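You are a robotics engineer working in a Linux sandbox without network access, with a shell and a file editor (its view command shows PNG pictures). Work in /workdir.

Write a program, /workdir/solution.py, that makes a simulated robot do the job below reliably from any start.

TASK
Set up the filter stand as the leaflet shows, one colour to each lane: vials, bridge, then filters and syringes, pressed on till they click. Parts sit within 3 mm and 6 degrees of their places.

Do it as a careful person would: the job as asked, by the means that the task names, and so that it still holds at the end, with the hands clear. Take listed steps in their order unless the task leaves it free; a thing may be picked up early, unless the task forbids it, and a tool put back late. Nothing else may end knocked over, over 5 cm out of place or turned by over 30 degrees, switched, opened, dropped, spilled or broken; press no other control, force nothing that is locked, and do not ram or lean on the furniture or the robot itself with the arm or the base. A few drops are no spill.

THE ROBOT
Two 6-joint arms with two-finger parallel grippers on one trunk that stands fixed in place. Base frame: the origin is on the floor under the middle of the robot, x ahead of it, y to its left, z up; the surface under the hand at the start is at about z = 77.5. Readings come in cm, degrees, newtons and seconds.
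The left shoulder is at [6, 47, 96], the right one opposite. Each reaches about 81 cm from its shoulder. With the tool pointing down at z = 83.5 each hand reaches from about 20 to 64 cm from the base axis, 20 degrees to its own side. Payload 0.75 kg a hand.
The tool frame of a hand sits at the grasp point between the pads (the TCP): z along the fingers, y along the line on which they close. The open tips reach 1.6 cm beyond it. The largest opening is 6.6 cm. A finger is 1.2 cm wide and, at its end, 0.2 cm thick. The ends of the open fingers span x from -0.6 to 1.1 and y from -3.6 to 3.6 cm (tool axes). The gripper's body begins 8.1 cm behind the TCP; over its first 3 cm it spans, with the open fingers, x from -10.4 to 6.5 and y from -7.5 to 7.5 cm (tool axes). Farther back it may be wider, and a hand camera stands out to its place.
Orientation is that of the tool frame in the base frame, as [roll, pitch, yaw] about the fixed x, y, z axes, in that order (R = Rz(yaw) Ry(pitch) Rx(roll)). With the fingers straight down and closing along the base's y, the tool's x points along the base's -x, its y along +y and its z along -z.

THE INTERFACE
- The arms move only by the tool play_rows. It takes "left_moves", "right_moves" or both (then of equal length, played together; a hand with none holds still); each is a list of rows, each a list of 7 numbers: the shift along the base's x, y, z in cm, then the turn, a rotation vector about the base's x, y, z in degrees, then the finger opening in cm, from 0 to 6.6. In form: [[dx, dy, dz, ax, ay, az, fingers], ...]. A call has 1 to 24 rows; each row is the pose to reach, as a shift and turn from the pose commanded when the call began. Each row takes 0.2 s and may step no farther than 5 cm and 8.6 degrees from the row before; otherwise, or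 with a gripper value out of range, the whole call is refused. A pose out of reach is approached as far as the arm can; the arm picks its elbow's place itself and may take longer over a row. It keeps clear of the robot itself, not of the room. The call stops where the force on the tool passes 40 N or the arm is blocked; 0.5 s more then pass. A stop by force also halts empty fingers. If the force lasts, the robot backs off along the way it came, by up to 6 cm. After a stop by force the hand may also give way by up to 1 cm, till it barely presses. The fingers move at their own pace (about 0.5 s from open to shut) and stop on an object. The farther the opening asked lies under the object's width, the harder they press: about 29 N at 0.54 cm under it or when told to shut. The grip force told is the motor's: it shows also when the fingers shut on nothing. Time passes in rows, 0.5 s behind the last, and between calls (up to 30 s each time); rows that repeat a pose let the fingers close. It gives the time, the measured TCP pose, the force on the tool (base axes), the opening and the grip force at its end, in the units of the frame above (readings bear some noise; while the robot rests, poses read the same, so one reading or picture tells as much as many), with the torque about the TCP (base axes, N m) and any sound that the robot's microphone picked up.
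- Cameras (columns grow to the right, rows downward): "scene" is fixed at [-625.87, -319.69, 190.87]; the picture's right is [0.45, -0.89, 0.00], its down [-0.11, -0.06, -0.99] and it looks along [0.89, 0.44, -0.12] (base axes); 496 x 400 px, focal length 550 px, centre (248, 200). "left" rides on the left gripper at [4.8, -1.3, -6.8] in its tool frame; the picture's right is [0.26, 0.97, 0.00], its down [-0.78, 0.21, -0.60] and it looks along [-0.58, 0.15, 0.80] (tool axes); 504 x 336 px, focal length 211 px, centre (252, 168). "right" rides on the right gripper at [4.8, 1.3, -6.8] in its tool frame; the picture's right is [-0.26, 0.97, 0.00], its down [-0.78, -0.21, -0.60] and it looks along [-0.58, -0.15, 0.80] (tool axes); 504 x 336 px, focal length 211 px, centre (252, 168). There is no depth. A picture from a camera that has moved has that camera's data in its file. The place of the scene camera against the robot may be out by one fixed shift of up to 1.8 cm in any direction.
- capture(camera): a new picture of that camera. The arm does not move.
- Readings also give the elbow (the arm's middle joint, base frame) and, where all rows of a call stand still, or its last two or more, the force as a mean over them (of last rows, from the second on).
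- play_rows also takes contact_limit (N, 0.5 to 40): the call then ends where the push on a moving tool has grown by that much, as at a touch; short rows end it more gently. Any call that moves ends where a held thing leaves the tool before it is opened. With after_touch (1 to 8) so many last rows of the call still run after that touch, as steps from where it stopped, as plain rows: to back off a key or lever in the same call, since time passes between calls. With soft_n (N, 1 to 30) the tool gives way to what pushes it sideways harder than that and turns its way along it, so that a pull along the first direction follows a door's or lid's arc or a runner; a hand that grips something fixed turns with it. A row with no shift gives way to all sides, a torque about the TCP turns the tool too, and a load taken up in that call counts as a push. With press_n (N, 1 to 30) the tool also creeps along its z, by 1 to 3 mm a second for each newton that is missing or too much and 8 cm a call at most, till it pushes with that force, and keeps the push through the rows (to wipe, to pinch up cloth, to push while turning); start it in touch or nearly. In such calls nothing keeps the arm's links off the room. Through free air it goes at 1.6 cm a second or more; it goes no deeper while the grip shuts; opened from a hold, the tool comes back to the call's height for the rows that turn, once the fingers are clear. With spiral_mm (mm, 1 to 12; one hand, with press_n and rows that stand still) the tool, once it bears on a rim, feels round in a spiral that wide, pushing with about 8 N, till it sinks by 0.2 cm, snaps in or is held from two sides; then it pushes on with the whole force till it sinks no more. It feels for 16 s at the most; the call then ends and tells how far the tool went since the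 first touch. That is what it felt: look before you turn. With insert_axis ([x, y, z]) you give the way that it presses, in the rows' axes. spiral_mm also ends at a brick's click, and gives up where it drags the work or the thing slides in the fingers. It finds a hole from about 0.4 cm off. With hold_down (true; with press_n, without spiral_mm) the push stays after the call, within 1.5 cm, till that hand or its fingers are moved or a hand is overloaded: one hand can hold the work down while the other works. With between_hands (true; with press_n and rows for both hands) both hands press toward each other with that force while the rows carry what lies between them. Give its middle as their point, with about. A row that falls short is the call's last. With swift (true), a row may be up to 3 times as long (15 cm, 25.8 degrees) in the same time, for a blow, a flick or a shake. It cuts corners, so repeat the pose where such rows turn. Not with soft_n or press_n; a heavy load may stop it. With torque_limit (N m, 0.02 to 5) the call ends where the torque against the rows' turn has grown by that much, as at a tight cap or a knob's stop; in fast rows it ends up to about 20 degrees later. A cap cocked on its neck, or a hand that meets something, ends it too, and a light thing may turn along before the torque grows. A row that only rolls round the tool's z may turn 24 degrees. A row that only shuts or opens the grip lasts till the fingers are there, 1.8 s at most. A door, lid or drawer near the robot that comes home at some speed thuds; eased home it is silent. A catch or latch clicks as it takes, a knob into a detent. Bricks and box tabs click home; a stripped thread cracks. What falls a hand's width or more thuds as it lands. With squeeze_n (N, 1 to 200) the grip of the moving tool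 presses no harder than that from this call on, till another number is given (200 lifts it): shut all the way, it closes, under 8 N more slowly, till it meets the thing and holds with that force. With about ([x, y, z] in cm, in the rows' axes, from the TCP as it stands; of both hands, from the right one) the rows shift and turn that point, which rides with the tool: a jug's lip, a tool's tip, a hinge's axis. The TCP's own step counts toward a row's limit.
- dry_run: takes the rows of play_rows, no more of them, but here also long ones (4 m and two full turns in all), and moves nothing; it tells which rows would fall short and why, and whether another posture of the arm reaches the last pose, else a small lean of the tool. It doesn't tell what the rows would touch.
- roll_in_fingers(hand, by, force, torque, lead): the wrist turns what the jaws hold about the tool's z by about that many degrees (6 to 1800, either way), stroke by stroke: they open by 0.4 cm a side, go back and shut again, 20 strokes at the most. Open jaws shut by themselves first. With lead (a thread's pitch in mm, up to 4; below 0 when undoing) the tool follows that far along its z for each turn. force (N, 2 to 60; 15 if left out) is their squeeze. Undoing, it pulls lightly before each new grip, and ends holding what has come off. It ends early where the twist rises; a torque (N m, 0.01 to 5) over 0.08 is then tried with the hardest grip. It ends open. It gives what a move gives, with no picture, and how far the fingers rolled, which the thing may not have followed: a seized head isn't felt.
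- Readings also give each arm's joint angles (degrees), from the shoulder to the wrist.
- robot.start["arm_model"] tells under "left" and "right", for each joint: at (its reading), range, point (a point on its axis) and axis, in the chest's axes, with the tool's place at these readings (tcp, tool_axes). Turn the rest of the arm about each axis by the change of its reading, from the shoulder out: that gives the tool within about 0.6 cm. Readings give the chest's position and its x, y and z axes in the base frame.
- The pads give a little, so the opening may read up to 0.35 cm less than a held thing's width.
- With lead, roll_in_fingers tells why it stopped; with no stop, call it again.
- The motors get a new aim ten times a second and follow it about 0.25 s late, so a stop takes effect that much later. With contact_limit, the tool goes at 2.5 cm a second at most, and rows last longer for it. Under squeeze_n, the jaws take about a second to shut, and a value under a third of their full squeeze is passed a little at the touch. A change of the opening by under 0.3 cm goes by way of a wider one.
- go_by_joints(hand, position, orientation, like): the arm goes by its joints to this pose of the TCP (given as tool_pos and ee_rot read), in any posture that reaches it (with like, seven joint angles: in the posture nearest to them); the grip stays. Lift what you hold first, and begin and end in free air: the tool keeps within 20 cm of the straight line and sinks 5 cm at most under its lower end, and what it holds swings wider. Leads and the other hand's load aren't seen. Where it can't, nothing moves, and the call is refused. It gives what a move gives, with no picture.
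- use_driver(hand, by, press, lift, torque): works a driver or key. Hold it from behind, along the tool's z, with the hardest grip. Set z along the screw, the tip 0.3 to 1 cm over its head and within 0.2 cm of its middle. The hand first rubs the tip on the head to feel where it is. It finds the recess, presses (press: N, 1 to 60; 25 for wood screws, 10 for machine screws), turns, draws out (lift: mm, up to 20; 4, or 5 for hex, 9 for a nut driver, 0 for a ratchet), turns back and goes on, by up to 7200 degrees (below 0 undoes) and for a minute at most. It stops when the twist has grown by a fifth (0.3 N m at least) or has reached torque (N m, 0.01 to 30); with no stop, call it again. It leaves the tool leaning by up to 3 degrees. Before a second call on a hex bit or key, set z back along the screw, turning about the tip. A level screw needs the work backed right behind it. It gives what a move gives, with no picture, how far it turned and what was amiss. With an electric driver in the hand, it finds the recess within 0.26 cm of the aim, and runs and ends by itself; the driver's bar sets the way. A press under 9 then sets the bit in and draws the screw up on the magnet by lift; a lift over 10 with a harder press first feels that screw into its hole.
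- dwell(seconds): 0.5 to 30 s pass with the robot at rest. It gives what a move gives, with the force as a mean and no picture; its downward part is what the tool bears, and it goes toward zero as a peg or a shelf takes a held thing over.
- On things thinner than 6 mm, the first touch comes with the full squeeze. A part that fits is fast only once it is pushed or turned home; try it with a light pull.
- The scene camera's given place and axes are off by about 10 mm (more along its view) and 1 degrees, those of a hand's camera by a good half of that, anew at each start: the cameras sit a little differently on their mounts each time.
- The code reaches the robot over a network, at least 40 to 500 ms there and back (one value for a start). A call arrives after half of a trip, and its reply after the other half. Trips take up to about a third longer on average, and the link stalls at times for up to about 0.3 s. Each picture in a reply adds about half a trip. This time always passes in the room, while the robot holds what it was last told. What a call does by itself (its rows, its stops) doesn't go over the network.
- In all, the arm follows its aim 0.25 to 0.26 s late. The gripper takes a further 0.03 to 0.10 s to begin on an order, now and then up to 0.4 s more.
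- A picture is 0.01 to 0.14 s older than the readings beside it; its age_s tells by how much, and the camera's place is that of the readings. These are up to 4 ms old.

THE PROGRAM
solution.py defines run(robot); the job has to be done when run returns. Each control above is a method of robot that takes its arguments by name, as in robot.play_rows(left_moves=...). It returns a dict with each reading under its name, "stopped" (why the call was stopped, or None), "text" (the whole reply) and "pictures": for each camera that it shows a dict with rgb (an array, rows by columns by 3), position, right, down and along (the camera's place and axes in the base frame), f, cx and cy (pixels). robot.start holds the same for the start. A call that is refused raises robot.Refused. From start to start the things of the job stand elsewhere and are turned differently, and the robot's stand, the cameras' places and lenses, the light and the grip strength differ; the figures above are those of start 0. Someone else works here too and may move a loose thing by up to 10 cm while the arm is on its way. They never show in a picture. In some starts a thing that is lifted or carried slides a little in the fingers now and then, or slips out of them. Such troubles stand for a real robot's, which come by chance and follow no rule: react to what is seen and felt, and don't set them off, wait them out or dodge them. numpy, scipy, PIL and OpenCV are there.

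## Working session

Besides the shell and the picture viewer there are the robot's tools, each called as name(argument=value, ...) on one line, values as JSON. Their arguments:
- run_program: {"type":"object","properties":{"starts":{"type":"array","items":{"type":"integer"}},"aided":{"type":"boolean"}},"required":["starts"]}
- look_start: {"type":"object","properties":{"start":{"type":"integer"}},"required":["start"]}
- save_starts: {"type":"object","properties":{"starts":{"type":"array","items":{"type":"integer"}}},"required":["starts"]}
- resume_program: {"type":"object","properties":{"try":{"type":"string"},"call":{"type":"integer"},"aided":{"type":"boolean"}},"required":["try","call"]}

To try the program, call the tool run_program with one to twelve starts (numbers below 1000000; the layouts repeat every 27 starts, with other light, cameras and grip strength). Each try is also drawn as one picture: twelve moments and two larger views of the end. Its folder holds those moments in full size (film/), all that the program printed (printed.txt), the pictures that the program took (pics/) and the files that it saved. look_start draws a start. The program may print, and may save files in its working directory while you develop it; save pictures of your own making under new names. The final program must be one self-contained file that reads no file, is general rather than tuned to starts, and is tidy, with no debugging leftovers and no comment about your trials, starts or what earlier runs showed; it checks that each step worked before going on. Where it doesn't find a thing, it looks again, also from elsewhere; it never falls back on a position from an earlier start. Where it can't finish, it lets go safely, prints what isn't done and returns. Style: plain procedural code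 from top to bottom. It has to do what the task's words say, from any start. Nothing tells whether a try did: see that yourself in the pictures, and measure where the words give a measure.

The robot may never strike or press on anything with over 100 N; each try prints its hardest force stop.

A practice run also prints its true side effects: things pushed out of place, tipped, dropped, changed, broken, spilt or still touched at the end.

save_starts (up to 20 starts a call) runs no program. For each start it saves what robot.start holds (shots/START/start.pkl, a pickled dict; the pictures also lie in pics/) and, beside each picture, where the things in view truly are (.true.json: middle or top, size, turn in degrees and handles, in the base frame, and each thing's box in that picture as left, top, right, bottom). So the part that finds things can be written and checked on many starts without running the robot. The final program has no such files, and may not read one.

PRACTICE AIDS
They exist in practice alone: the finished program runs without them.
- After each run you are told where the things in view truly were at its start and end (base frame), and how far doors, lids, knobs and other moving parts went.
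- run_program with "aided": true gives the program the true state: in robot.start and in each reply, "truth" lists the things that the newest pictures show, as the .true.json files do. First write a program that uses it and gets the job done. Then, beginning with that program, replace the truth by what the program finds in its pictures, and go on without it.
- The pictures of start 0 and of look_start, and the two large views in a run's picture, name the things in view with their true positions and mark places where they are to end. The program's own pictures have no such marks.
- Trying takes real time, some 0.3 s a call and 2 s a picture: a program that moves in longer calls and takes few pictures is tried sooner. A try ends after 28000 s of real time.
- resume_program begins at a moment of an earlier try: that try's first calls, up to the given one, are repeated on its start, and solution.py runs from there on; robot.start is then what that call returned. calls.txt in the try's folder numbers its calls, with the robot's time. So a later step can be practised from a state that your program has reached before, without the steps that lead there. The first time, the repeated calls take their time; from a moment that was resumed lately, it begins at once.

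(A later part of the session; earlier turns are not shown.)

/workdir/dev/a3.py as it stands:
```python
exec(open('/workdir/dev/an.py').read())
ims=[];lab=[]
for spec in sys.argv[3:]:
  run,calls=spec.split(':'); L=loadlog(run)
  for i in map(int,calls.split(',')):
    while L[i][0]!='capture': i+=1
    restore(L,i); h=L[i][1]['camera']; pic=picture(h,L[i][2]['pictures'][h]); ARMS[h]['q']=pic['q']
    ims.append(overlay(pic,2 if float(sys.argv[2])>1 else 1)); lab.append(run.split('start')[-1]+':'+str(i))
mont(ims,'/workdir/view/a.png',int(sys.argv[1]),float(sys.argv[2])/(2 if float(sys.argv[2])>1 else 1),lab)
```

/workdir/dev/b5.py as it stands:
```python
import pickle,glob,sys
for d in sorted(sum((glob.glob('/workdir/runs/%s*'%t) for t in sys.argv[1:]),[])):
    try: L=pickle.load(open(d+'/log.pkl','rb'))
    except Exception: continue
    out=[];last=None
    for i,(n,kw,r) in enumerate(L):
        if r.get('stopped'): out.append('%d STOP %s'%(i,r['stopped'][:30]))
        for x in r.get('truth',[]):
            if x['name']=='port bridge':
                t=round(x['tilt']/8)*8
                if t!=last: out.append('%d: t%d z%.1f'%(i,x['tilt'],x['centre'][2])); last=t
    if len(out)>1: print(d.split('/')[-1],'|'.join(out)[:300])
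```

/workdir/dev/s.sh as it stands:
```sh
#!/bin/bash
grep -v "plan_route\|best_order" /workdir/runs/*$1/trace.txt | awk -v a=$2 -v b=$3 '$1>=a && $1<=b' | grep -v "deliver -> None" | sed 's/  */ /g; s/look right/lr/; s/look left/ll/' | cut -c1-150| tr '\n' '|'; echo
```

run_program(starts=[242,173,162,243,244,245,246,247,248,249,250,251], aided=true)

```text
start 242: the program ran to its end; ended at 835 s after 498 calls; force stops 0; side effects: none; picture: runs/043_start242/film.png
truly, at the start (base frame, cm): filter stand middle [59.0, 16.2, 82.5], turned 170.0 degrees; port bridge middle [37.8, 27.1, 79.3], turned -98.0 degrees; collecting vial middle [28.5, 42.5, 80.3], turned 147.0 degrees; collecting vial middle [48.4, 30.7, 80.3], turned -61.0 degrees; collecting vial middle [30.8, 54.6, 80.3], turned 10.0 degrees; disc filter middle [44.5, -3.3, 79.9], turned -96.0 degrees; sample syringe middle [53.3, -13.3, 84.4], turned -91.0 degrees; disc filter middle [43.5, -13.6, 79.9], turned -96.0 degrees; sample syringe middle [53.3, -8.1, 84.4], turned -91.0 degrees; disc filter middle [45.1, 1.9, 79.9], turned -96.0 degrees; sample syringe middle [53.5, 2.3, 84.4], turned -91.0 degrees; disc filter middle [44.0, -8.4, 79.9], turned -96.0 degrees; sample syringe middle [53.4, -2.9, 84.4], turned -91.0 degrees; filter block middle [44.3, -5.8, 78.5], turned -96.0 degrees; syringe block middle [53.4, -5.5, 79.9], turned -91.0 degrees; monitor middle [49.4, -41.6, 95.5], turned -102.0 degrees
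truly, at the end (base frame, cm): filter stand middle [59.0, 16.2, 82.5], turned 170.0 degrees; port bridge middle [59.0, 16.2, 86.4], turned 170.0 degrees; collecting vial middle [66.5, 14.9, 81.0], turned 56.0 degrees; disc filter middle [66.4, 14.9, 88.9], turned -82.0 degrees; sample syringe middle [66.4, 14.9, 95.7], turned -157.0 degrees; disc filter middle [61.4, 15.8, 88.9], turned -18.0 degrees; sample syringe middle [61.4, 15.8, 95.7], turned -164.0 degrees; disc filter middle [56.5, 16.7, 88.9], turned -67.0 degrees; sample syringe middle [56.5, 16.7, 95.7], turned -93.0 degrees; disc filter middle [51.6, 17.5, 88.9], turned -58.0 degrees; sample syringe middle [51.6, 17.5, 95.7], turned -78.0 degrees; monitor middle [49.4, -41.6, 95.5], turned -102.0 degrees; vial tray middle [44.0, 52.0, 78.1], turned -90.0 degrees
The filter stand is set up.
calls 499 cpu 80 heard ['snap', 'snap', 'snap', 'snap', 'snap', 'snap', 'snap, pop', 'snap', 'snap, pop', 'snap']

start 173: the program ran to its end; ended at 571 s after 259 calls; force stops 0; side effects: none; picture: runs/043_start173/film.png
truly, at the start (base frame, cm): filter stand middle [55.3, -6.9, 82.5], turned -10.0 degrees; port bridge middle [31.9, -11.6, 79.3], turned 71.0 degrees; collecting vial middle [50.8, 7.7, 80.3], turned -132.0 degrees; collecting vial middle [61.2, 29.7, 80.3], turned -40.0 degrees; collecting vial middle [36.3, 18.7, 80.3], turned 20.0 degrees; collecting vial middle [45.2, 10.7, 80.3], turned -150.0 degrees; disc filter middle [46.0, -27.1, 79.9], turned -89.0 degrees; sample syringe middle [60.3, -38.2, 84.4], turned -110.0 degrees; disc filter middle [46.2, -37.5, 79.9], turned -89.0 degrees; sample syringe middle [62.0, -33.3, 84.4], turned -110.0 degrees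; disc filter middle [45.9, -21.9, 79.9], turned -89.0 degrees; sample syringe middle [65.5, -23.5, 84.4], turned -110.0 degrees; disc filter middle [46.1, -32.3, 79.9], turned -89.0 degrees; sample syringe middle [63.8, -28.4, 84.4], turned -110.0 degrees; filter block middle [46.0, -29.7, 78.5], turned -89.0 degrees; vial tray middle [49.0, 27.0, 78.1], turned -90.0 degrees
truly, at the end (base frame, cm): filter stand middle [55.3, -6.9, 82.5], turned -10.0 degrees; port bridge middle [49.5, -12.3, 80.9], turned 34.0 degrees; collecting vial middle [47.9, -5.5, 81.0], turned -83.0 degrees; collecting vial middle [52.1, -5.1, 80.9], turned -15.0 degrees; collecting vial middle [58.6, -8.6, 80.9], turned 18.0 degrees; collecting vial middle [62.6, -8.3, 81.0], turned 178.0 degrees; disc filter middle [46.0, -27.1, 79.9], turned -89.0 degrees; disc filter middle [46.2, -37.5, 79.9], turned -89.0 degrees; sample syringe middle [62.0, -33.3, 84.4], turned -110.0 degrees; disc filter middle [45.9, -21.9, 79.9], turned -89.0 degrees; sample syringe middle [65.5, -23.5, 84.4], turned -110.0 degrees; disc filter middle [46.1, -32.3, 79.9], turned -89.0 degrees; sample syringe middle [63.8, -28.4, 84.4], turned -110.0 degrees; filter block middle [46.1, -29.7, 78.5], turned -89.0 degrees; vial tray middle [49.0, 27.0, 78.1], turned -90.0 degrees
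Not fitted: bridge, red filter, yellow filter, green filter, blue filter, red syringe, yellow syringe, green syringe, blue syringe
calls 260 cpu 342 heard []

start 162: the program ran to its end; ended at 713 s after 417 calls; force stops 0; side effects: none; picture: runs/043_start162/film.png
truly, at the start (base frame, cm): filter stand middle [59.4, 15.6, 82.5], turned 9.0 degrees; port bridge middle [27.5, 21.3, 79.3], turned 100.0 degrees; collecting vial middle [28.6, 42.9, 80.3], turned 114.0 degrees; collecting vial middle [36.0, 28.6, 80.3], turned -139.0 degrees; collecting vial middle [50.9, 30.3, 80.3], turned -89.0 degrees; collecting vial middle [31.6, 52.0, 80.3], turned -123.0 degrees; sample syringe middle [51.0, -6.5, 84.4], turned -112.0 degrees; monitor middle [49.4, -41.6, 95.5], turned -102.0 degrees; filter block middle [33.6, -7.1, 78.5], turned -69.0 degrees; syringe block middle [50.0, -8.9, 79.9], turned -112.0 degrees; vial tray middle [44.0, 52.0, 78.1], turned -90.0 degrees
truly, at the end (base frame, cm): filter stand middle [59.4, 15.6, 82.5], turned 9.0 degrees; port bridge middle [59.4, 15.6, 86.4], turned 9.0 degrees; collecting vial middle [52.1, 14.4, 81.0], turned -91.0 degrees; collecting vial middle [56.9, 15.2, 81.0], turned 50.0 degrees; collecting vial middle [61.8, 16.0, 81.0], turned 19.0 degrees; collecting vial middle [66.8, 16.7, 81.0], turned -37.0 degrees; disc filter middle [52.0, 14.4, 88.9], turned 8.0 degrees; sample syringe middle [52.0, 14.4, 95.7], turned -26.0 degrees; disc filter middle [56.9, 15.2, 88.9], turned -56.0 degrees; sample syringe middle [56.9, 15.2, 95.7], turned -93.0 degrees; disc filter middle [61.8, 16.0, 88.9], turned -67.0 degrees; sample syringe middle [61.8, 16.0, 95.7], turned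 -107.0 degrees; disc filter middle [66.8, 16.8, 88.9], turned -72.0 degrees; sample syringe middle [66.8, 16.8, 95.7], turned -130.0 degrees; monitor middle [49.4, -41.6, 95.5], turned -102.0 degrees; filter block middle [33.6, -7.1, 78.5], turned -69.0 degrees
The filter stand is set up.
calls 418 cpu 55 heard ['snap', 'snap', 'snap', 'snap', 'snap, pop', 'snap', 'snap', 'snap', 'snap']

start 243: the program ran to its end; ended at 864 s after 503 calls; force stops 0; side effects: none; picture: runs/043_start243/film.png
truly, at the start (base frame, cm): filter stand middle [59.4, 15.6, 82.5], turned 9.0 degrees; port bridge middle [27.5, 21.3, 79.3], turned 100.0 degrees; collecting vial middle [28.6, 42.9, 80.3], turned 114.0 degrees; collecting vial middle [36.0, 28.6, 80.3], turned -139.0 degrees; collecting vial middle [50.9, 30.3, 80.3], turned -89.0 degrees; collecting vial middle [31.6, 52.0, 80.3], turned -123.0 degrees; disc filter middle [32.7, -4.7, 79.9], turned -69.0 degrees; sample syringe middle [47.1, -16.1, 84.4], turned -112.0 degrees; disc filter middle [36.3, -14.4, 79.9], turned -69.0 degrees; sample syringe middle [49.1, -11.3, 84.4], turned -112.0 degrees; disc filter middle [30.9, 0.2, 79.9], turned -69.0 degrees; sample syringe middle [52.9, -1.6, 84.4], turned -112.0 degrees; disc filter middle [34.5, -9.5, 79.9], turned -69.0 degrees; sample syringe middle [51.0, -6.5, 84.4], turned -112.0 degrees; filter block middle [33.6, -7.1, 78.5], turned -69.0 degrees; syringe block middle [50.0, -8.9, 79.9], turned -112.0 degrees
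truly, at the end (base frame, cm): filter stand middle [59.4, 15.6, 82.5], turned 9.0 degrees; port bridge middle [59.5, 15.6, 86.4], turned 9.0 degrees; collecting vial middle [52.0, 14.3, 81.0], turned -104.0 degrees; collecting vial middle [56.9, 15.1, 81.0], turned 50.0 degrees; collecting vial middle [61.8, 16.0, 81.0], turned 13.0 degrees; collecting vial middle [66.8, 16.7, 81.0], turned -58.0 degrees; disc filter middle [52.1, 14.4, 88.9], turned 0.0 degrees; sample syringe middle [52.1, 14.4, 95.7], turned -26.0 degrees; disc filter middle [57.0, 15.2, 88.9], turned -8.0 degrees; sample syringe middle [57.0, 15.2, 95.7], turned -98.0 degrees; disc filter middle [61.9, 16.0, 88.9], turned -72.0 degrees; sample syringe middle [61.9, 16.0, 95.7], turned -106.0 degrees; disc filter middle [66.9, 16.8, 88.9], turned 17.0 degrees; sample syringe middle [66.9, 16.8, 95.7], turned -138.0 degrees; monitor middle [49.4, -41.6, 95.5], turned -102.0 degrees; filter block middle [33.6, -7.1, 78.5], turned -70.0 degrees
The filter stand is set up.
calls 504 cpu 89 heard ['snap', 'snap', 'snap', 'snap', 'snap', 'snap', 'snap', 'snap, pop', 'snap']

start 244: the program ran to its end; ended at 747 s after 436 calls; force stops 0; side effects: none; picture: runs/043_start244/film.png
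truly, at the start (base frame, cm): filter stand middle [52.9, -1.4, 82.5], turned -89.0 degrees; port bridge middle [40.9, -3.4, 79.3], turned 91.0 degrees; collecting vial middle [65.3, -8.8, 80.3], turned 138.0 degrees; collecting vial middle [37.9, 39.5, 80.3], turned 170.0 degrees; collecting vial middle [63.8, 10.1, 80.3], turned -159.0 degrees; collecting vial middle [34.5, 2.4, 80.3], turned 142.0 degrees; disc filter middle [42.2, -28.1, 79.9], turned -109.0 degrees; sample syringe middle [53.7, -37.3, 84.4], turned -117.0 degrees; disc filter middle [38.9, -37.9, 79.9], turned -109.0 degrees; sample syringe middle [56.1, -32.6, 84.4], turned -117.0 degrees; disc filter middle [43.8, -23.2, 79.9], turned -109.0 degrees; sample syringe middle [60.8, -23.4, 84.4], turned -117.0 degrees; disc filter middle [40.5, -33.0, 79.9], turned -109.0 degrees; sample syringe middle [58.5, -28.0, 84.4], turned -117.0 degrees; filter block middle [41.4, -30.6, 78.5], turned -109.0 degrees; syringe block middle [57.3, -30.3, 79.9], turned -117.0 degrees
truly, at the end (base frame, cm): filter stand middle [52.9, -1.4, 82.5], turned -89.0 degrees; port bridge middle [52.9, -1.4, 86.4], turned -89.0 degrees; collecting vial middle [52.8, 6.1, 81.0], turned 158.0 degrees; collecting vial middle [52.9, 1.1, 81.0], turned 7.0 degrees; collecting vial middle [53.0, -3.8, 81.0], turned -123.0 degrees; collecting vial middle [53.1, -8.9, 81.0], turned 169.0 degrees; disc filter middle [52.7, 6.1, 88.9], turned -1.0 degrees; sample syringe middle [52.7, 6.1, 95.7], turned -58.0 degrees; disc filter middle [52.8, 1.1, 88.9], turned 23.0 degrees; sample syringe middle [52.8, 1.1, 95.7], turned -65.0 degrees; disc filter middle [52.9, -3.9, 88.9], turned 7.0 degrees; sample syringe middle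 [52.9, -3.9, 95.7], turned -163.0 degrees; disc filter middle [53.1, -8.9, 88.9], turned -17.0 degrees; sample syringe middle [53.1, -8.9, 95.7], turned -121.0 degrees; filter block middle [41.3, -30.6, 78.5], turned -109.0 degrees; vial tray middle [49.0, 27.0, 78.1], turned -90.0 degrees
The filter stand is set up.
calls 437 cpu 69 heard ['snap', 'snap', 'snap', 'snap', 'snap', 'snap', 'snap', 'snap']

start 245: the program ran to its end; ended at 585 s after 253 calls; force stops 0; side effects: none; picture: runs/043_start245/film.png
truly, at the start (base frame, cm): filter stand middle [57.7, 2.1, 82.5], turned -68.0 degrees; port bridge middle [34.5, 16.3, 79.3], turned 90.0 degrees; collecting vial middle [45.2, 12.2, 80.3], turned 6.0 degrees; collecting vial middle [46.9, 40.3, 80.3], turned -107.0 degrees; collecting vial middle [65.5, 31.7, 80.3], turned 91.0 degrees; collecting vial middle [64.9, 19.7, 80.3], turned 113.0 degrees; disc filter middle [41.0, -26.7, 79.9], turned -108.0 degrees; sample syringe middle [59.4, -36.5, 84.4], turned -73.0 degrees; disc filter middle [37.7, -36.5, 79.9], turned -108.0 degrees; sample syringe middle [57.9, -31.5, 84.4], turned -73.0 degrees; disc filter middle [42.6, -21.7, 79.9], turned -108.0 degrees; sample syringe middle [54.9, -21.6, 84.4], turned -73.0 degrees; disc filter middle [39.4, -31.6, 79.9], turned -108.0 degrees; sample syringe middle [56.4, -26.5, 84.4], turned -73.0 degrees; filter block middle [40.2, -29.1, 78.5], turned -108.0 degrees; vial tray middle [49.0, 27.0, 78.1], turned -90.0 degrees
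truly, at the end (base frame, cm): filter stand middle [57.7, 2.1, 82.5], turned -68.0 degrees; port bridge middle [33.5, 12.4, 79.3], turned 97.0 degrees; collecting vial middle [54.9, 9.0, 81.0], turned -21.0 degrees; collecting vial middle [56.8, 4.4, 81.0], turned 101.0 degrees; collecting vial middle [58.7, -0.2, 81.0], turned 19.0 degrees; collecting vial middle [60.5, -4.8, 81.0], turned 150.0 degrees; disc filter middle [41.0, -26.7, 79.9], turned -108.0 degrees; disc filter middle [37.7, -36.5, 79.9], turned -108.0 degrees; sample syringe middle [57.9, -31.5, 84.4], turned -73.0 degrees; disc filter middle [42.6, -21.7, 79.9], turned -108.0 degrees; sample syringe middle [54.9, -21.6, 84.4], turned -73.0 degrees; disc filter middle [39.4, -31.6, 79.9], turned -108.0 degrees; sample syringe middle [56.4, -26.5, 84.4], turned -73.0 degrees; filter block middle [40.2, -29.1, 78.5], turned -108.0 degrees; vial tray middle [49.0, 27.0, 78.1], turned -90.0 degrees
Not fitted: bridge, red filter, yellow filter, green filter, blue filter, red syringe, yellow syringe, green syringe, blue syringe
calls 254 cpu 219 heard []

start 246: the program ran to its end; ended at 921 s after 564 calls; force stops 0; side effects: none; picture: runs/043_start246/film.png
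truly, at the start (base frame, cm): filter stand middle [45.8, 24.5, 82.5], turned -111.0 degrees; port bridge middle [29.1, 36.9, 79.3], turned 105.0 degrees; collecting vial middle [45.0, 63.1, 80.3], turned -80.0 degrees; collecting vial middle [60.3, 33.6, 80.3], turned -176.0 degrees; collecting vial middle [45.7, 43.4, 80.3], turned 140.0 degrees; collecting vial middle [63.3, 17.3, 80.3], turned 72.0 degrees; disc filter middle [34.2, -1.8, 79.9], turned -63.0 degrees; sample syringe middle [50.3, -12.1, 84.4], turned -108.0 degrees; disc filter middle [38.9, -11.0, 79.9], turned -63.0 degrees; sample syringe middle [51.9, -7.2, 84.4], turned -108.0 degrees; disc filter middle [31.9, 2.9, 79.9], turned -63.0 degrees; sample syringe middle [55.1, 2.7, 84.4], turned -108.0 degrees; disc filter middle [36.6, -6.4, 79.9], turned -63.0 degrees; sample syringe middle [53.5, -2.2, 84.4], turned -108.0 degrees; filter block middle [35.4, -4.1, 78.5], turned -63.0 degrees; syringe block middle [52.7, -4.7, 79.9], turned -108.0 degrees
truly, at the end (base frame, cm): filter stand middle [45.8, 24.4, 82.5], turned -111.0 degrees; port bridge middle [45.7, 24.4, 86.4], turned -111.0 degrees; collecting vial middle [43.2, 17.4, 81.0], turned -26.0 degrees; disc filter middle [48.4, 31.4, 88.9], turned 14.0 degrees; sample syringe middle [48.4, 31.4, 95.7], turned -175.0 degrees; disc filter middle [46.6, 26.7, 88.9], turned -178.0 degrees; sample syringe middle [46.6, 26.7, 95.7], turned 177.0 degrees; disc filter middle [44.8, 22.1, 88.9], turned 133.0 degrees; sample syringe middle [44.8, 22.1, 95.7], turned -150.0 degrees; disc filter middle [43.1, 17.4, 88.9], turned 6.0 degrees; sample syringe middle [43.1, 17.4, 95.7], turned 2.0 degrees; monitor middle [49.4, -41.6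, 95.5], turned -102.0 degrees; filter block middle [35.5, -4.2, 78.5], turned -63.0 degrees
The filter stand is set up.
calls 565 cpu 56 heard ['thud', 'snap', 'snap', 'snap', 'snap', 'snap', 'snap', 'snap', 'snap']

start 247: the program ran to its end; ended at 406 s after 193 calls; force stops 0; side effects: none; picture: runs/043_start247/film.png
truly, at the start (base frame, cm): filter stand middle [51.0, 7.9, 82.5], turned 101.0 degrees; port bridge middle [37.7, -0.4, 79.3], turned 92.0 degrees; collecting vial middle [62.5, 33.8, 80.3], turned 161.0 degrees; collecting vial middle [35.6, 19.5, 80.3], turned 23.0 degrees; collecting vial middle [66.5, 20.9, 80.3], turned -91.0 degrees; collecting vial middle [69.6, 35.4, 80.3], turned -106.0 degrees; disc filter middle [45.5, -23.6, 79.9], turned -79.0 degrees; sample syringe middle [64.2, -36.2, 84.4], turned -72.0 degrees; disc filter middle [47.4, -33.8, 79.9], turned -79.0 degrees; sample syringe middle [62.6, -31.2, 84.4], turned -72.0 degrees; disc filter middle [44.5, -18.5, 79.9], turned -79.0 degrees; sample syringe middle [59.4, -21.4, 84.4], turned -72.0 degrees; disc filter middle [46.5, -28.7, 79.9], turned -79.0 degrees; sample syringe middle [61.0, -26.3, 84.4], turned -72.0 degrees; filter block middle [46.0, -26.1, 78.5], turned -79.0 degrees; vial tray middle [54.0, 32.0, 78.1], turned -90.0 degrees
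truly, at the end (base frame, cm): filter stand middle [51.0, 7.9, 82.5], turned 101.0 degrees; port bridge middle [40.3, 3.0, 79.2], turned 105.0 degrees; collecting vial middle [52.3, 0.5, 81.0], turned 43.0 degrees; collecting vial middle [51.4, 5.4, 81.0], turned -112.0 degrees; collecting vial middle [50.5, 10.3, 81.0], turned -41.0 degrees; collecting vial middle [49.6, 15.3, 81.0], turned -35.0 degrees; disc filter middle [45.5, -23.6, 79.9], turned -79.0 degrees; sample syringe middle [64.2, -36.2, 84.4], turned -72.0 degrees; disc filter middle [47.4, -33.8, 79.9], turned -79.0 degrees; sample syringe middle [62.6, -31.2, 84.4], turned -72.0 degrees; disc filter middle [44.5, -18.5, 79.9], turned -79.0 degrees; sample syringe middle [59.4, -21.4, 84.4], turned -72.0 degrees; disc filter middle [46.5, -28.7, 79.9], turned -79.0 degrees; sample syringe middle [61.0, -26.3, 84.4], turned -72.0 degrees; filter block middle [46.0, -26.1, 78.5], turned -79.0 degrees; vial tray middle [53.9, 32.0, 78.1], turned -90.0 degrees
Not fitted: bridge, red filter, yellow filter, green filter, blue filter, red syringe, yellow syringe, green syringe, blue syringe
calls 194 cpu 233 heard []

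start 248: the program ran to its end; ended at 796 s after 428 calls; force stops 0; side effects: none; picture: runs/043_start248/film.png
truly, at the start (base frame, cm): filter stand middle [45.5, -2.0, 82.5], turned -97.0 degrees; port bridge middle [32.3, -7.4, 79.3], turned -90.0 degrees; collecting vial middle [56.7, 24.0, 80.3], turned -174.0 degrees; collecting vial middle [34.7, 14.3, 80.3], turned -115.0 degrees; disc filter middle [37.8, -32.5, 79.9], turned -127.0 degrees; disc filter middle [31.6, -40.9, 79.9], turned -127.0 degrees; sample syringe middle [53.0, -40.7, 84.4], turned -97.0 degrees; disc filter middle [40.9, -28.4, 79.9], turned -127.0 degrees; sample syringe middle [54.3, -30.4, 84.4], turned -97.0 degrees; disc filter middle [34.7, -36.7, 79.9], turned -127.0 degrees; sample syringe middle [53.6, -35.5, 84.4], turned -97.0 degrees; filter block middle [36.2, -34.6, 78.5], turned -127.0 degrees; vial tray middle [44.0, 22.0, 78.1], turned -90.0 degrees; syringe block middle [53.3, -38.1, 79.9], turned -97.0 degrees; filter leaflet middle [76.2, 5.6, 90.8], turned -83.0 degrees; monitor middle [49.4, -71.6, 95.5], turned -102.0 degrees
truly, at the end (base frame, cm): filter stand middle [45.5, -2.0, 82.5], turned -97.0 degrees; port bridge middle [45.4, -2.0, 86.4], turned -97.0 degrees; collecting vial middle [45.1, -4.6, 81.0], turned 58.0 degrees; collecting vial middle [44.5, -9.5, 81.0], turned -95.0 degrees; sample syringe middle [46.4, 5.5, 95.7], turned -63.0 degrees; disc filter middle [45.8, 0.5, 88.9], turned 28.0 degrees; sample syringe middle [45.8, 0.5, 95.7], turned -71.0 degrees; disc filter middle [45.1, -4.5, 88.9], turned 28.0 degrees; sample syringe middle [45.1, -4.5, 95.7], turned 90.0 degrees; disc filter middle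 [44.5, -9.4, 88.9], turned -172.0 degrees; sample syringe middle [44.5, -9.4, 95.7], turned 121.0 degrees; filter block middle [36.2, -34.6, 78.5], turned -127.0 degrees; syringe block middle [53.3, -38.1, 79.9], turned -97.0 degrees
The filter stand is set up.
calls 429 cpu 86 heard ['thud', 'snap', 'snap', 'snap', 'snap', 'snap, pop', 'snap', 'snap', 'snap', 'snap']

start 249: the program ran to its end; ended at 967 s after 482 calls; force stops 0; side effects: none; picture: runs/043_start249/film.png
truly, at the start (base frame, cm): filter stand middle [58.2, 19.0, 82.5], turned -111.0 degrees; port bridge middle [43.0, 16.8, 79.3], turned -94.0 degrees; collecting vial middle [60.8, 53.3, 80.7], turned -40.0 degrees; collecting vial middle [33.0, 16.4, 80.3], turned -30.0 degrees; collecting vial middle [30.5, 46.9, 80.3], turned 57.0 degrees; collecting vial middle [41.8, 45.9, 80.3], turned 58.0 degrees; disc filter middle [36.2, -7.2, 79.9], turned -71.0 degrees; sample syringe middle [60.0, -19.5, 84.4], turned -62.0 degrees; disc filter middle [39.6, -17.0, 79.9], turned -71.0 degrees; sample syringe middle [57.6, -14.9, 84.4], turned -62.0 degrees; disc filter middle [34.6, -2.3, 79.9], turned -71.0 degrees; sample syringe middle [52.6, -5.7, 84.4], turned -62.0 degrees; disc filter middle [37.9, -12.1, 79.9], turned -71.0 degrees; sample syringe middle [55.1, -10.3, 84.4], turned -62.0 degrees; filter block middle [37.1, -9.6, 78.5], turned -71.0 degrees; syringe block middle [56.3, -12.6, 79.9], turned -62.0 degrees
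truly, at the end (base frame, cm): filter stand middle [57.6, 19.3, 82.5], turned -109.0 degrees; port bridge middle [43.0, 16.8, 79.3], turned -94.0 degrees; collecting vial middle [49.7, 36.5, 80.3], turned -46.0 degrees; collecting vial middle [60.0, 23.6, 80.6], turned -19.0 degrees; collecting vial middle [56.9, 16.9, 81.0], turned -136.0 degrees; collecting vial middle [55.3, 12.2, 81.0], turned -127.0 degrees; disc filter middle [36.2, -7.2, 79.9], turned -71.0 degrees; sample syringe middle [60.0, -19.5, 84.4], turned -62.0 degrees; disc filter middle [39.6, -17.0, 79.9], turned -71.0 degrees; sample syringe middle [57.6, -14.9, 84.4], turned -62.0 degrees; disc filter middle [34.6, -2.3, 79.9], turned -71.0 degrees; sample syringe middle [52.6, -5.7, 84.4], turned -62.0 degrees; disc filter middle [37.9, -12.1, 79.9], turned -71.0 degrees; sample syringe middle [55.1, -10.3, 84.4], turned -62.0 degrees; monitor middle [54.4, -46.6, 95.5], turned -102.0 degrees; filter block middle [37.1, -9.6, 78.5], turned -71.0 degrees
Not fitted: red vial, bridge, red filter, yellow filter, green filter, blue filter, red syringe, yellow syringe, green syringe, blue syringe
calls 483 cpu 225 heard []

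start 250: the program ran to its end; ended at 781 s after 421 calls; force stops 0; side effects: none; picture: runs/043_start250/film.png
truly, at the start (base frame, cm): filter stand middle [55.0, 3.0, 82.5], turned 128.0 degrees; port bridge middle [39.7, -0.5, 79.3], turned -90.0 degrees; collecting vial middle [57.9, 30.6, 80.7], turned -50.0 degrees; collecting vial middle [32.6, 13.0, 80.3], turned -165.0 degrees; collecting vial middle [31.7, 21.6, 80.3], turned -139.0 degrees; collecting vial middle [40.1, 32.7, 80.3], turned 46.0 degrees; disc filter middle [39.3, -27.7, 79.9], turned -72.0 degrees; sample syringe middle [71.7, -35.6, 84.4], turned -64.0 degrees; disc filter middle [42.5, -37.6, 79.9], turned -72.0 degrees; sample syringe middle [69.4, -30.9, 84.4], turned -64.0 degrees; disc filter middle [37.7, -22.8, 79.9], turned -72.0 degrees; sample syringe middle [65.0, -21.5, 84.4], turned -64.0 degrees; disc filter middle [40.9, -32.7, 79.9], turned -72.0 degrees; sample syringe middle [67.2, -26.2, 84.4], turned -64.0 degrees; filter block middle [40.1, -30.2, 78.5], turned -72.0 degrees; vial tray middle [54.3, 27.6, 78.1], turned -109.0 degrees
truly, at the end (base frame, cm): filter stand middle [55.0, 3.0, 82.5], turned 128.0 degrees; port bridge middle [55.0, 3.0, 86.4], turned 128.0 degrees; collecting vial middle [59.5, -2.9, 81.0], turned 2.0 degrees; collecting vial middle [56.5, 1.1, 81.0], turned -33.0 degrees; collecting vial middle [53.5, 5.0, 81.0], turned -6.0 degrees; collecting vial middle [50.4, 8.9, 81.0], turned 137.0 degrees; disc filter middle [59.6, -3.0, 88.9], turned -172.0 degrees; sample syringe middle [59.6, -3.0, 95.7], turned 20.0 degrees; disc filter middle [56.5, 1.0, 88.9], turned 75.0 degrees; sample syringe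 middle [56.5, 1.0, 95.7], turned 20.0 degrees; disc filter middle [53.5, 5.0, 88.9], turned -173.0 degrees; sample syringe middle [53.5, 5.0, 95.7], turned 4.0 degrees; disc filter middle [50.4, 8.9, 88.9], turned 91.0 degrees; sample syringe middle [50.4, 8.9, 95.7], turned -28.0 degrees; filter block middle [39.9, -30.2, 78.5], turned -73.0 degrees
The filter stand is set up.
calls 422 cpu 59 heard ['snap', 'snap', 'snap', 'snap', 'snap', 'snap', 'snap', 'snap']

start 251: the program ran to its end; ended at 588 s after 266 calls; force stops 0; side effects: none; picture: runs/043_start251/film.png
truly, at the start (base frame, cm): filter stand middle [50.7, -8.7, 82.5], turned -94.0 degrees; port bridge middle [28.9, -12.5, 79.3], turned 108.0 degrees; collecting vial middle [34.1, 11.0, 80.3], turned -168.0 degrees; collecting vial middle [27.1, 6.1, 80.3], turned 54.0 degrees; collecting vial middle [44.7, 13.3, 80.7], turned 164.0 degrees; collecting vial middle [59.7, 10.2, 80.3], turned 177.0 degrees; disc filter middle [42.5, -38.5, 79.9], turned -101.0 degrees; sample syringe middle [61.3, -47.6, 84.4], turned -74.0 degrees; disc filter middle [40.4, -48.7, 79.9], turned -101.0 degrees; sample syringe middle [59.8, -42.6, 84.4], turned -74.0 degrees; disc filter middle [43.5, -33.4, 79.9], turned -101.0 degrees; sample syringe middle [56.9, -32.6, 84.4], turned -74.0 degrees; disc filter middle [41.4, -43.6, 79.9], turned -101.0 degrees; sample syringe middle [58.4, -37.6, 84.4], turned -74.0 degrees; vial tray middle [44.0, 17.0, 78.1], turned -90.0 degrees; filter block middle [41.9, -41.1, 78.5], turned -101.0 degrees
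truly, at the end (base frame, cm): filter stand middle [50.7, -8.7, 82.5], turned -94.0 degrees; port bridge middle [37.1, -2.5, 79.8], turned 154.0 degrees; collecting vial middle [51.3, -1.3, 81.0], turned 172.0 degrees; collecting vial middle [52.3, -5.8, 80.8], turned 47.0 degrees; collecting vial middle [52.5, -13.2, 80.7], turned -90.0 degrees; collecting vial middle [50.1, -16.1, 81.0], turned 46.0 degrees; disc filter middle [42.5, -38.5, 79.9], turned -101.0 degrees; disc filter middle [40.4, -48.7, 79.9], turned -101.0 degrees; disc filter middle [43.5, -33.4, 79.9], turned -101.0 degrees; sample syringe middle [56.9, -32.6, 84.4], turned -74.0 degrees; disc filter middle [41.4, -43.6, 79.9], turned -101.0 degrees; sample syringe middle [58.4, -37.6, 84.4], turned -74.0 degrees; filter block middle [41.9, -41.1, 78.5], turned -101.0 degrees; vial tray middle [44.0, 17.0, 78.1], turned -90.0 degrees
Not fitted: bridge, red filter, yellow filter, green filter, blue filter, red syringe, yellow syringe, green syringe, blue syringe
calls 267 cpu 217 heard []
```

```bash
cd /workdir; cat /tmp/p8.txt | cut -c1-170; dev/s.sh 043_start249 30 330 | cut -c1-6000
```

```text
162 red vial       at [46. 44. 80.] err 0.5 tilt 73/72 ends 1.5 | w4.8 1 l th35 -> stand [52. 15.] t0 (14s)
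162 green vial     at [54. 28. 80.] err 0.5 tilt 0/0 ends 1.4
162 red filter     at [41. -1. 80.] err 1.0 tilt 1/0 ends 1.7
162 green filter   at [46.  6. 80.] err 1.1 tilt 1/0 ends 2.1
162 red syringe    at [57.  2. 79.] err 0.3 tilt 85/87 ends 0.1 | NO PLAN
162 blue syringe   at [53. 25. 79.] err 0.6 tilt 86/87 ends 0.1 | w3.4 9 l th85 -> blue filter [66. 17.] t0 (32s) | w3.6 0 l th50 -> blue filter [66. 17.] t0 (33s) | w3.6
163 red vial       at [55.  4. 81.] err 0.4 tilt 93/93 ends 1.3 | w4.6 17 r th135 -> None [34. -7.] t93 (29s) | w4.6 4 l th65 -> stand [53.  6.] t0 (24s)
163 blue vial      at [47. -7. 79.] err 0.5 tilt 93/93 ends 0.5 | w6.6 25 r th-90 -> None [29.  1.] t93 (35s) | w4.8 4 l th55 -> stand [53. -9.] t0 (25s)
163 red filter     at [ 50. -20.  79.] err 0.5 tilt 141/141 ends 0.2 | w4.3 37 r th-135 -> None [ 38. -13.] t141 (60s) | w4.3 10 r th-95 -> None [38. -1.] t60 (103s) | w4
163 yellow filter  at [ 49. -16.  78.] err 0.7 tilt 35/35 ends 3.8 | w4.3 15 r th36 -> bridge [53.  1.] t0 (144s) | w4.3 0 l th36 -> bridge [53.  1.] t0 (88s) | w4.3 0 l 
163 red syringe    at [35. -7. 80.] err 0.4 tilt 76/75 ends 0.1 | w3.6 2 r th59 -> red filter [53.  6.] t0 (26s) | w3.6 1 l th50 -> red filter [53.  6.] t0 (30s) | w3.6 1
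163 blue syringe not found
165 red vial       at [55. 27. 80.] err 0.4 tilt 179/180 ends 0.3 | w3.8 19 l th-135 -> None [39. 39.] t93 (17s) | w4.8 3 l th55 -> stand [48. 31.] t0 (16s)
165 green vial     at [53. 42. 79.] err 0.3 tilt 92/93 ends 1.0 | w4.6 14 l th75 -> None [31. 48.] t93 (27s) | w4.8 4 l th55 -> stand [45. 22.] t0 (20s)
165 red filter     at [45. 24. 81.] err 0.2 tilt 35/35 ends 3.7 | NO PLAN
165 blue filter    at [59.  8. 79.] err 0.4 tilt 140/141 ends 0.2 | NO PLAN
165 red syringe    at [60. 20. 79.] err 0.4 tilt 85/87 ends 0.1 | w3.4 8 l th85 -> red filter [48. 31.] t0 (21s) | w3.6 1 l th50 -> red filter [48. 31.] t0 (18s) | w3.6 1
165 yellow syringe at [39. -1. 79.] err 0.4 tilt 87/87 ends 0.1 | w2.2 34 l th-65 -> None [38. 29.] t87 (22s) | w3.6 1 l th50 -> yellow filter [47. 27.] t0 (19s) | w3.6 1
166 red vial       at [63. 19. 79.] err 0.8 tilt 94/93 ends 1.3 | w6.6 19 l th-90 -> None [39. 37.] t93 (28s) | w4.8 3 l th55 -> stand [52.  1.] t0 (18s)
 32 deliver yellow vial| 32 plan left yellow vial at [33.1 16.16 77.5 ] tilt 35 az 68| 32 take left yellow vial| 34 ll yellow vial -> s b yv gv bv| 36 ll yellow vial -> s b yv gv bv| 41 take -> True| 41 fit_part left yellow vial| 42 ll stand -> s yv| 44 ll yellow vial -> s yv| 45 set_down left yellow vial 1.25| 45 lower left yellow vial 0.35 -> True| 55 set_down -> True| 57 fit_part -> True| 57 ll yellow vial -> s yv| 58 deliver blue vial| 58 plan left blue vial at [42.31 45.6 77.42] tilt 35 az 108| 58 take left blue vial| 60 ll blue vial -> gv bv| 62 ll blue vial -> gv bv| 67 take -> True| 67 fit_part left blue vial| 70 ll stand -> s b bv rf gf bf! fb| 72 ll blue vial -> s bv rf! rs| 74 ll blue vial -> s bv rf!| 75 set_down left blue vial 1.25| 75 lower left blue vial 0.35 -> True| 83 set_down -> True| 85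 fit_part -> True| 85 ll blue vial -> s b bv rf rs ys sb| 86 deliver red vial| 86 plan left red vial at [61.37 52.79 77.82] tilt 19 az 12| 86 take left red vial| 88 ll red vial -> rv| 90 ll red vial -> rv| 97 take -> True| 97 fit_part left red vial| 98 ll stand -> s rv|100 ll red vial -> s rv|103 ll stand -> s b rv yv! rs ys bs|105 ll red vial -> s b yv! rs ys bs|107 ll red vial -> s b rv yv! rs ys bs|108 set_down left red vial 1.25|108 lower left red vial 0.35 -> False|122 set_down -> False|124 ll stand -> s b rv! yv! rs ys bs|125 fit_part -> False|125 put_away left red vial|125 lay_down left red vial -> None|130 put_away -> None|130 search red vial|131 ll red vial -> b gv|133 ll red vial -> s b gv bv|135 ll red vial -> s b yv! gv bv rf yf gf bf fb|137 ll red vial -> s b yv! bv rf gf bf rs ys gs bs fb sb|139 ll red vial -> s b yv! bv yf sb|141 ll red vial -> s b gv bv|143 ll red vial -> b gv|144 search -> True|144 deliver red vial|144 plan left red vial at [46.5 36.86 78.79] tilt 13 az -15|144 take left red vial|145 ll red vial -> s rv|147 ll red vial -> rv|152 take -> True|152 fit_part left red vial|154 ll red vial -> rv|155 set_down left red vial 0.0 -> True|158 fit_part -> True|158 ll red vial -> rv|159 deliver red vial|159 plan left red vial at [48.71 37.37 78.87] tilt 37 az 61|159 take left red vial|160 ll red vial -> rv gv|162 ll red vial -> rv|166 take -> True|166 fit_part left red vial|168 ll stand -> s b rv bv rf gf bf fb|170 ll red vial -> s b rv yv! bv rf gf bf fb|172 ll red vial -> s b rv yv! bv rf gf bf fb|173 set_down left red vial 1.25|173 lower left red vial 0.35 -> False|181 set_down -> False|182 fit_part -> False|182 put_away left red vial|182 lay_down left red vial -> None|187 put_away -> None|187 search red vial|188 ll red vial -> b gv|190 ll red vial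 -> s b gv bv|192 ll red vial -> s b yv! gv bv rf yf gf bf fb|194 ll red vial -> s b yv! bv rf gf bf rs ys gs bs fb sb|196 ll red vial -> s b yv! bv yf fb sb|198 ll red vial -> s b gv bv|200 ll red vial -> b gv|201 search -> True|201 deliver green vial|201 plan left green vial at [30.85 46.77 77.44] tilt 20 az 108|201 take left green vial|203 ll green vial -> gv|205 ll green vial -> gv|210 take -> True|210 fit_part left green vial|213 ll stand -> s b gv bv gf! rs ys sb|215 ll green vial -> s gv rs ys sb|216 set_down left green vial 1.25|216 lower left green vial 0.35 -> True|226 set_down -> True|228 fit_part -> True|228 ll green vial -> s b gv bv rs ys bs sb|229 deliver red vial|229 plan left red vial at [46.78 26.2 78.64] tilt 5 az -30|229 take left red vial|230 ll red vial -> s b rv yv! gv|232 ll red vial -> s b rv yv! gv|237 take -> True|237 fit_part left red vial|239 ll red vial -> rv|241 ll red vial -> rv|242 set_down left red vial 0.0 -> True|245 fit_part -> True|245 ll red vial -> rv|246 deliver red vial|246 plan left red vial at [48.31 37.59 78.87] tilt 37 az 59|246 take left red vial|247 ll red vial -> rv|249 ll red vial -> rv|254 take -> True|254 fit_part left red vial|256 ll stand -> s b rv yv! gv bv rf gf bf fb|258 ll red vial -> s b rv yv! gv bv rf gf bf fb|260 ll red vial -> s b rv yv! gv bv rf gf bf fb|261 set_down left red vial 1.25|261 lower left red vial 0.35 -> False|282 set_down -> False|284 ll stand -> s b rv! yv! gv bv rf gf bf fb|286 ll red vial -> s b rv yv! rf gf bf|287 fit_part -> False|287 put_away left red vial|287 lay_down left red vial -> None|292 put_away -> None|292 search red vial|293 ll red vial -> b|295 ll red vial -> s b bv|297 ll red vial -> s b yv! gv bv rf yf gf bf fb|299 ll red vial -> s b yv! gv bv rf gf bf rs ys gs bs fb sb|301 ll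 red vial -> s b yv! gv bv yf fb sb|303 ll red vial -> s b bv|305 ll red vial -> b|306 search -> True|306 deliver red vial|306 plan left red vial at [46.43 36.78 78.57] tilt 15 az -15|306 take left red vial|307 ll red vial -> s rv|309 ll red vial -> rv|314 take -> True|314 fit_part left red vial|316 ll red vial -> rv|317 set_down left red vial 0.0 -> True|320 fit_part -> True|320 ll red vial -> rv|321 deliver red vial|321 plan left red vial at [48.56 37.28 78.91] tilt 38 az 59|321 take left red vial|322 ll red vial -> rv|324 ll red vial -> rv|328 take -> True|328 fit_part left red vial|330 ll stand -> s b rv gv bv rf gf bf fb|
```

```bash
cd /workdir && pkill -f dev/p8.py; python3 dev/a3.py 4 .9 043_start249:45,58,89,91,99,101,104,106,108,125,171,173; python3 dev/an.py 043_start249 97-124 | cut -c1-190
```

```text
97 l 5 dq [0. 0. 0. 0. 0. 0.] F [-0. -1. -8.] op 2.42 | est [0.07 27.38 2.59] tilt 0.5 true [-0.28 27.33 2.65] t0 
98 l 24 dq [41.26 15.73 -36.11 -16.55 34.65 70.28] F [-18. 13. -1.] op 2.42 | est [-3.81 -7.77 6.19] tilt 1.0 true [-3.78 -7.77 6.15] t1 
99 capture
100 l 11 dq [-9.17 -0.29 6.72 0.08 -9.64 -6.16] F [6. -1. 10.] op 2.42 | est [0.8 0.19 3.08] tilt 2.0 true [0.52 0.13 2.55] t23 
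101 capture
102 l 24 dq [-11.1 -2.55 -9.72 35.76 11.05 -99.24] F [-22. 6. -4.] op 2.42 | est [-1.31 0.67 10.91] tilt 29.2 true [0.02 0.13 10.05] t31 
103 l 21 dq [-8.11 11.8 -6.74 26.17 7.93 -72.12] F [-12. 0. 0.] op 2.42 | est [0.46 0.19 6.33] tilt 1.4 true [0.32 0.03 6.25] t2 
104 capture
105 l 7 dq [-0.61 1.2 4.19 1.39 -4.64 -4.11] F [4. 2. 10.] op 2.42 | est [0.91 0.43 3.19] tilt 2.3 true [0.72 0.23 3.15] t2 
106 capture
107 l 5 dq [-0.19 0.02 0.4 0.34 -0.76 -0.6 ] F [12. 1. 11.] op 2.42 | est [1.15 0.52 3.01] tilt 2.9 true [0.92 0.33 2.95] t3 
108 capture
109 l 3 dq [0.11 -0.51 0.71 -0.19 -0.07 -0.33] F [12. 3. 8.] op 2.42 | est [1. 0.53 3.13] tilt 2.8 true [0.82 0.33 3.05] t3 
110 l 3 dq [0.77 -0.24 0.41 0.22 -0.17 0.06] F [-2. 2. 7.] op 2.42 | est [0.66 -0.29 3.21] tilt 2.7 true [0.52 -0.47 2.85] t17 
111 l 3 dq [0.56 -0.05 -0.11 -0.02 0.6 0.23] F [16. -2. 9.] op 2.42 | est [0.25 -0.82 3.32] tilt 2.3 true [0.12 -0.97 2.85] t27 
112 l 3 dq [-0.47 0.09 0.19 0.28 -0. -0.06] F [11. -1. 7.] op 2.42 | est [0.33 -0.44 3.2 ] tilt 2.1 true [0.22 -0.57 2.65] t26 
113 l 3 dq [-0.46 0.27 -0.6 -0.8 0.54 0.3 ] F [-3. -1. 4.] op 2.42 | est [0.45 0.27 3.05] tilt 1.8 true [0.32 0.13 2.55] t27 
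114 l 4 dq [-0.13 0.92 -0.39 0.92 -0.68 -0.45] F [-8. 1. 9.] op 2.42 | est [0.72 0.08 2.51] tilt 2.1 true [0.62 -0.07 1.95] t33 
115 l 3 dq [0.04 0.69 -0.11 -0.62 0.65 0.63] F [19. -0. 6.] op 2.36 | est [0.27 0.28 1.74] tilt 0.6 true [0.22 0.13 1.25] t42 
116 l 3 dq [0.02 -0.42 0.8 -0.03 -0.51 -0.04] F [-2. 3. 6.] op 2.36 | est [0.25 0.29 1.74] tilt 0.6 true [0.12 0.13 1.25] t42 
117 l 3 dq [0.04 -0.01 -0.04 -0.11 0.06 0.01] F [13. 2. 7.] op 2.36 | est [0.23 0.29 1.75] tilt 0.6 true [0.12 0.13 1.25] t42 
118 l 3 dq [0.08 -0.02 0.01 -0.22 0.08 0.01] F [10. 4. 7.] op 2.36 | est [0.17 0.29 1.71] tilt 0.7 true [0.12 0.13 1.25] t43 
119 l 3 dq [0.39 0.07 -0.47 -0.11 0.2 0.36] F [-9. 6. 5.] op 2.33 | est [0.1 -0.07 1.87] tilt 0.8 true [0.02 -0.17 1.55] t48 
120 l 4 dq [0.03 -0.1 0.34 0.44 -0.26 -0.33] F [-10. 6. 13.] op 2.33 | est [0.1 -0.23 1.9 ] tilt 0.7 true [0.02 -0.37 1.55] t51 
121 l 4 dq [-0.04 0.54 -0.77 0.35 0.36 0.11] F [-13. 6. 15.] op 2.33 | est [0.14 -0.33 1.83] tilt 0.6 true [0.22 -0.37 1.65] t51 
122 l 3 dq [-0.13 0.05 0.12 0.2 -0.03 -0.09] F [13. 4. 17.] op 2.33 | est [0.14 -0.26 1.77] tilt 0.6 true [0.22 -0.37 1.55] t51 
123 l 4 dq [-0.12 -0.57 -0.23 -0.63 0.94 0.54] F [15. -4. -7.] op 2.33 | est [0.03 0.06 2.35] tilt 0.3 true [0.02 0.03 2.15] t52 
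124 l 4 dq [-0.06 -1.73 -3.32 -0.32 2.93 2.8 ] F [9. -3. -5.] op 2.33 | est [0.44 0.13 5.79] tilt 1.3 true [0.42 0.03 5.55] t49 
```

View /workdir/view/a.png

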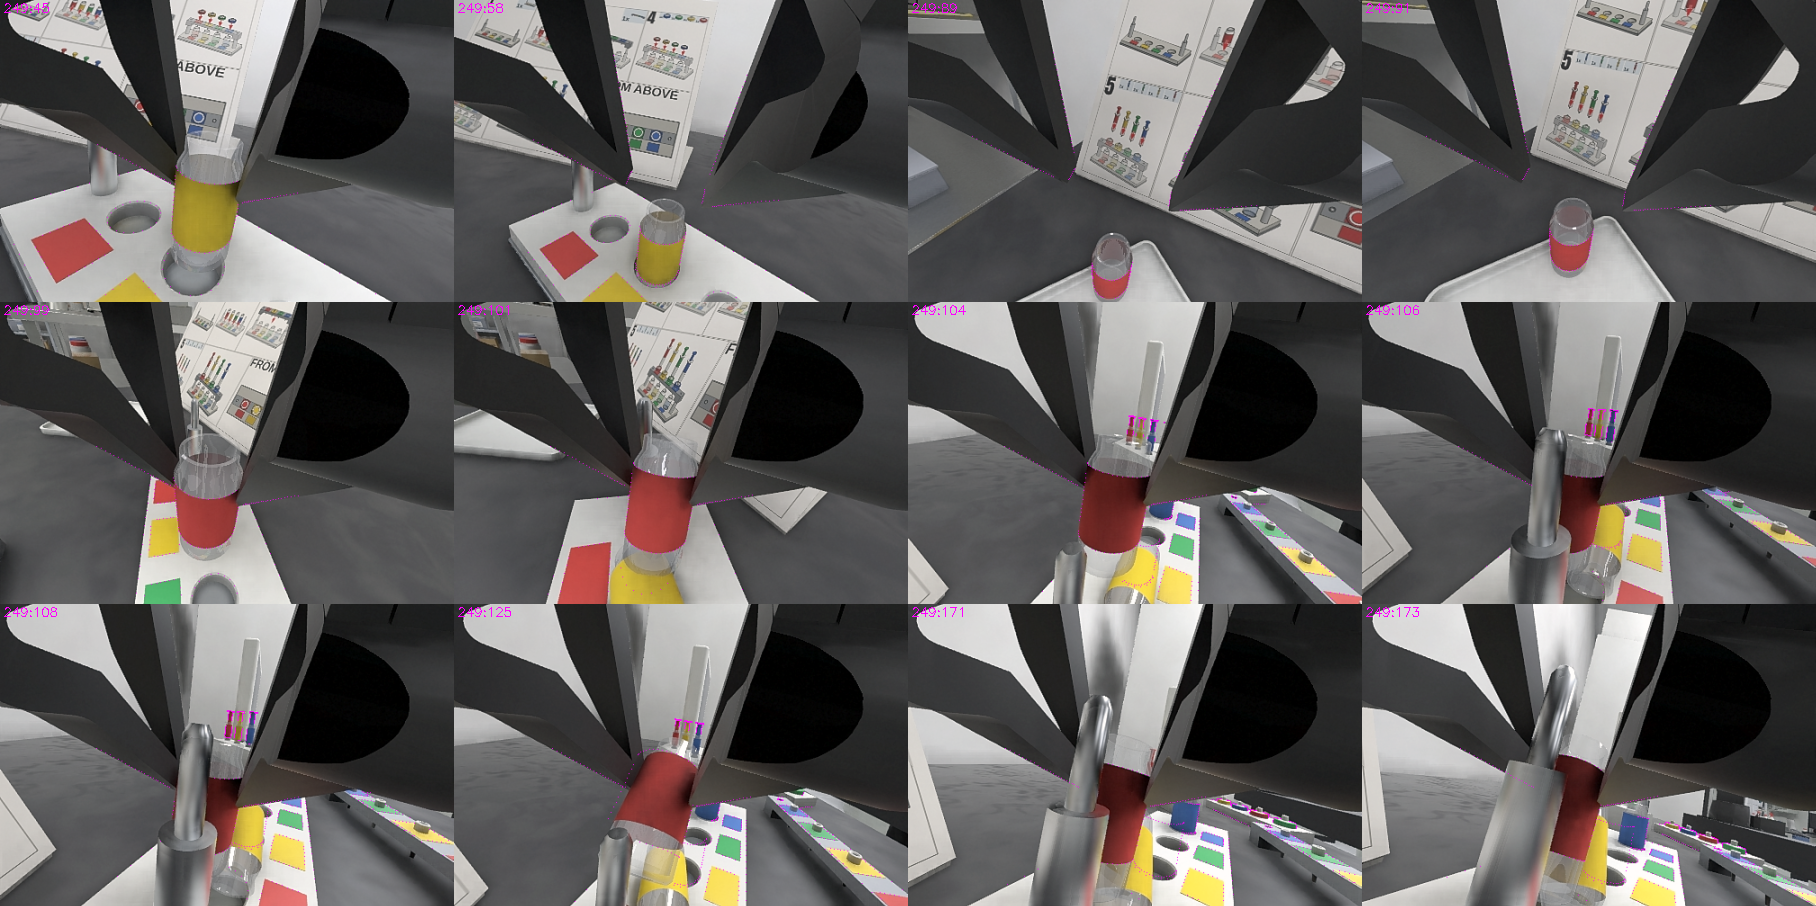

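```bash
cd /workdir && python3 dev/b5.py 043; for r in 173 245 247 251; do echo == $r; grep -E "DROP|plan .* bridge|put bridge|take ->|search ->|deliver bridge -> None|fit_part ->|set_down ->|FAILED" runs/043_start$r/trace.txt | awk '$1>125' | sed 's/  */ /g' | cut -c1-110 | head -30 | tr '\n' '|'; echo; done
```

```text
043_start162 0: t0 z79.3|148: t7 z86.7|149: t0 z79.3
043_start173 0: t0 z79.3|144: t149 z80.9
043_start242 0: t0 z79.3|177: t5 z96.5|178: t0 z91.6
043_start243 0: t0 z79.3|145: t6 z95.4|146: t90 z79.1|175: t29 z97.9|176: t3 z82.9|194: t78 z103.7|195: t21 z89.3|196: t3 z83.0|205: t71 z106.0|206: t34 z88.9|207: t3 z83.0|216: t53 z93.2|217: t75 z84.3|219: t90 z79.1|243: t18 z98.4|244: t1 z82.8|260: t12 z91.9|261: t0 z91.3
043_start244 0: t0 z79.3|189: t35 z88.1|190: t1 z91.4
043_start245 0: t0 z79.3|144 STOP stopped in row 10 (left hand):|144: t180 z79.3
043_start246 0: t0 z79.3|147: t9 z89.5|148: t0 z79.3|179: t15 z92.9|180: t2 z91.5
043_start247 0: t0 z79.3|137: t144 z79.2
043_start248 0: t0 z79.3|150: t5 z96.2|151: t1 z81.1|181: t13 z99.2|182: t0 z83.1
043_start250 0: t0 z79.3|171: t11 z95.0|172: t1 z83.5
043_start251 0: t0 z79.3|157: t17 z92.8|158: t176 z79.8
== 173
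130 set_down -> True|132 fit_part -> True|134 plan right bridge at [ 31.89 -11.75 77.44] tilt 20 az 70|142 take -> True|143 DROP bridge [45.78 -9.99 90.66]|145 travel FAILED right [ 51.39 -13.57 92.43]|148 fit_part -> False|200 search -> True|201 plan left bridge at [71.69 36.15 77.94] tilt 34 az 178|258 search -> True|258 take -> False|258 deliver bridge -> None|258 deliver bridge -> None|258 deliver bridge -> None|
== 245
132 set_down -> True|134 fit_part -> True|135 plan left bridge at [34.4 16.49 77.49] tilt 28 az -90|143 take -> True|144 DROP bridge [35.75 13.92 90.78]|146 travel FAILED left [49.92 2.63 92.12]|150 fit_part -> False|202 search -> False|252 search -> False|
== 247
126 plan left bridge at [37.49 0.09 77.5 ] tilt 20 az -88|135 take -> True|136 DROP bridge [50.72 5.92 91.18]|138 travel FAILED left [57.12 12.62 92.59]|141 fit_part -> False|192 search -> True|192 deliver bridge -> None|192 deliver bridge -> None|192 deliver bridge -> None|192 deliver bridge -> None|
== 251
128 take -> True|144 set_down -> True|146 fit_part -> True|147 plan right bridge at [ 28.52 -12.6 77.5 ] tilt 20 az -72|156 take -> True|157 DROP bridge [37.45 -8.98 91. ]|159 travel FAILED right [ 53.08 -12.07 92.54]|163 fit_part -> False|215 search -> False|265 search -> False|
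```

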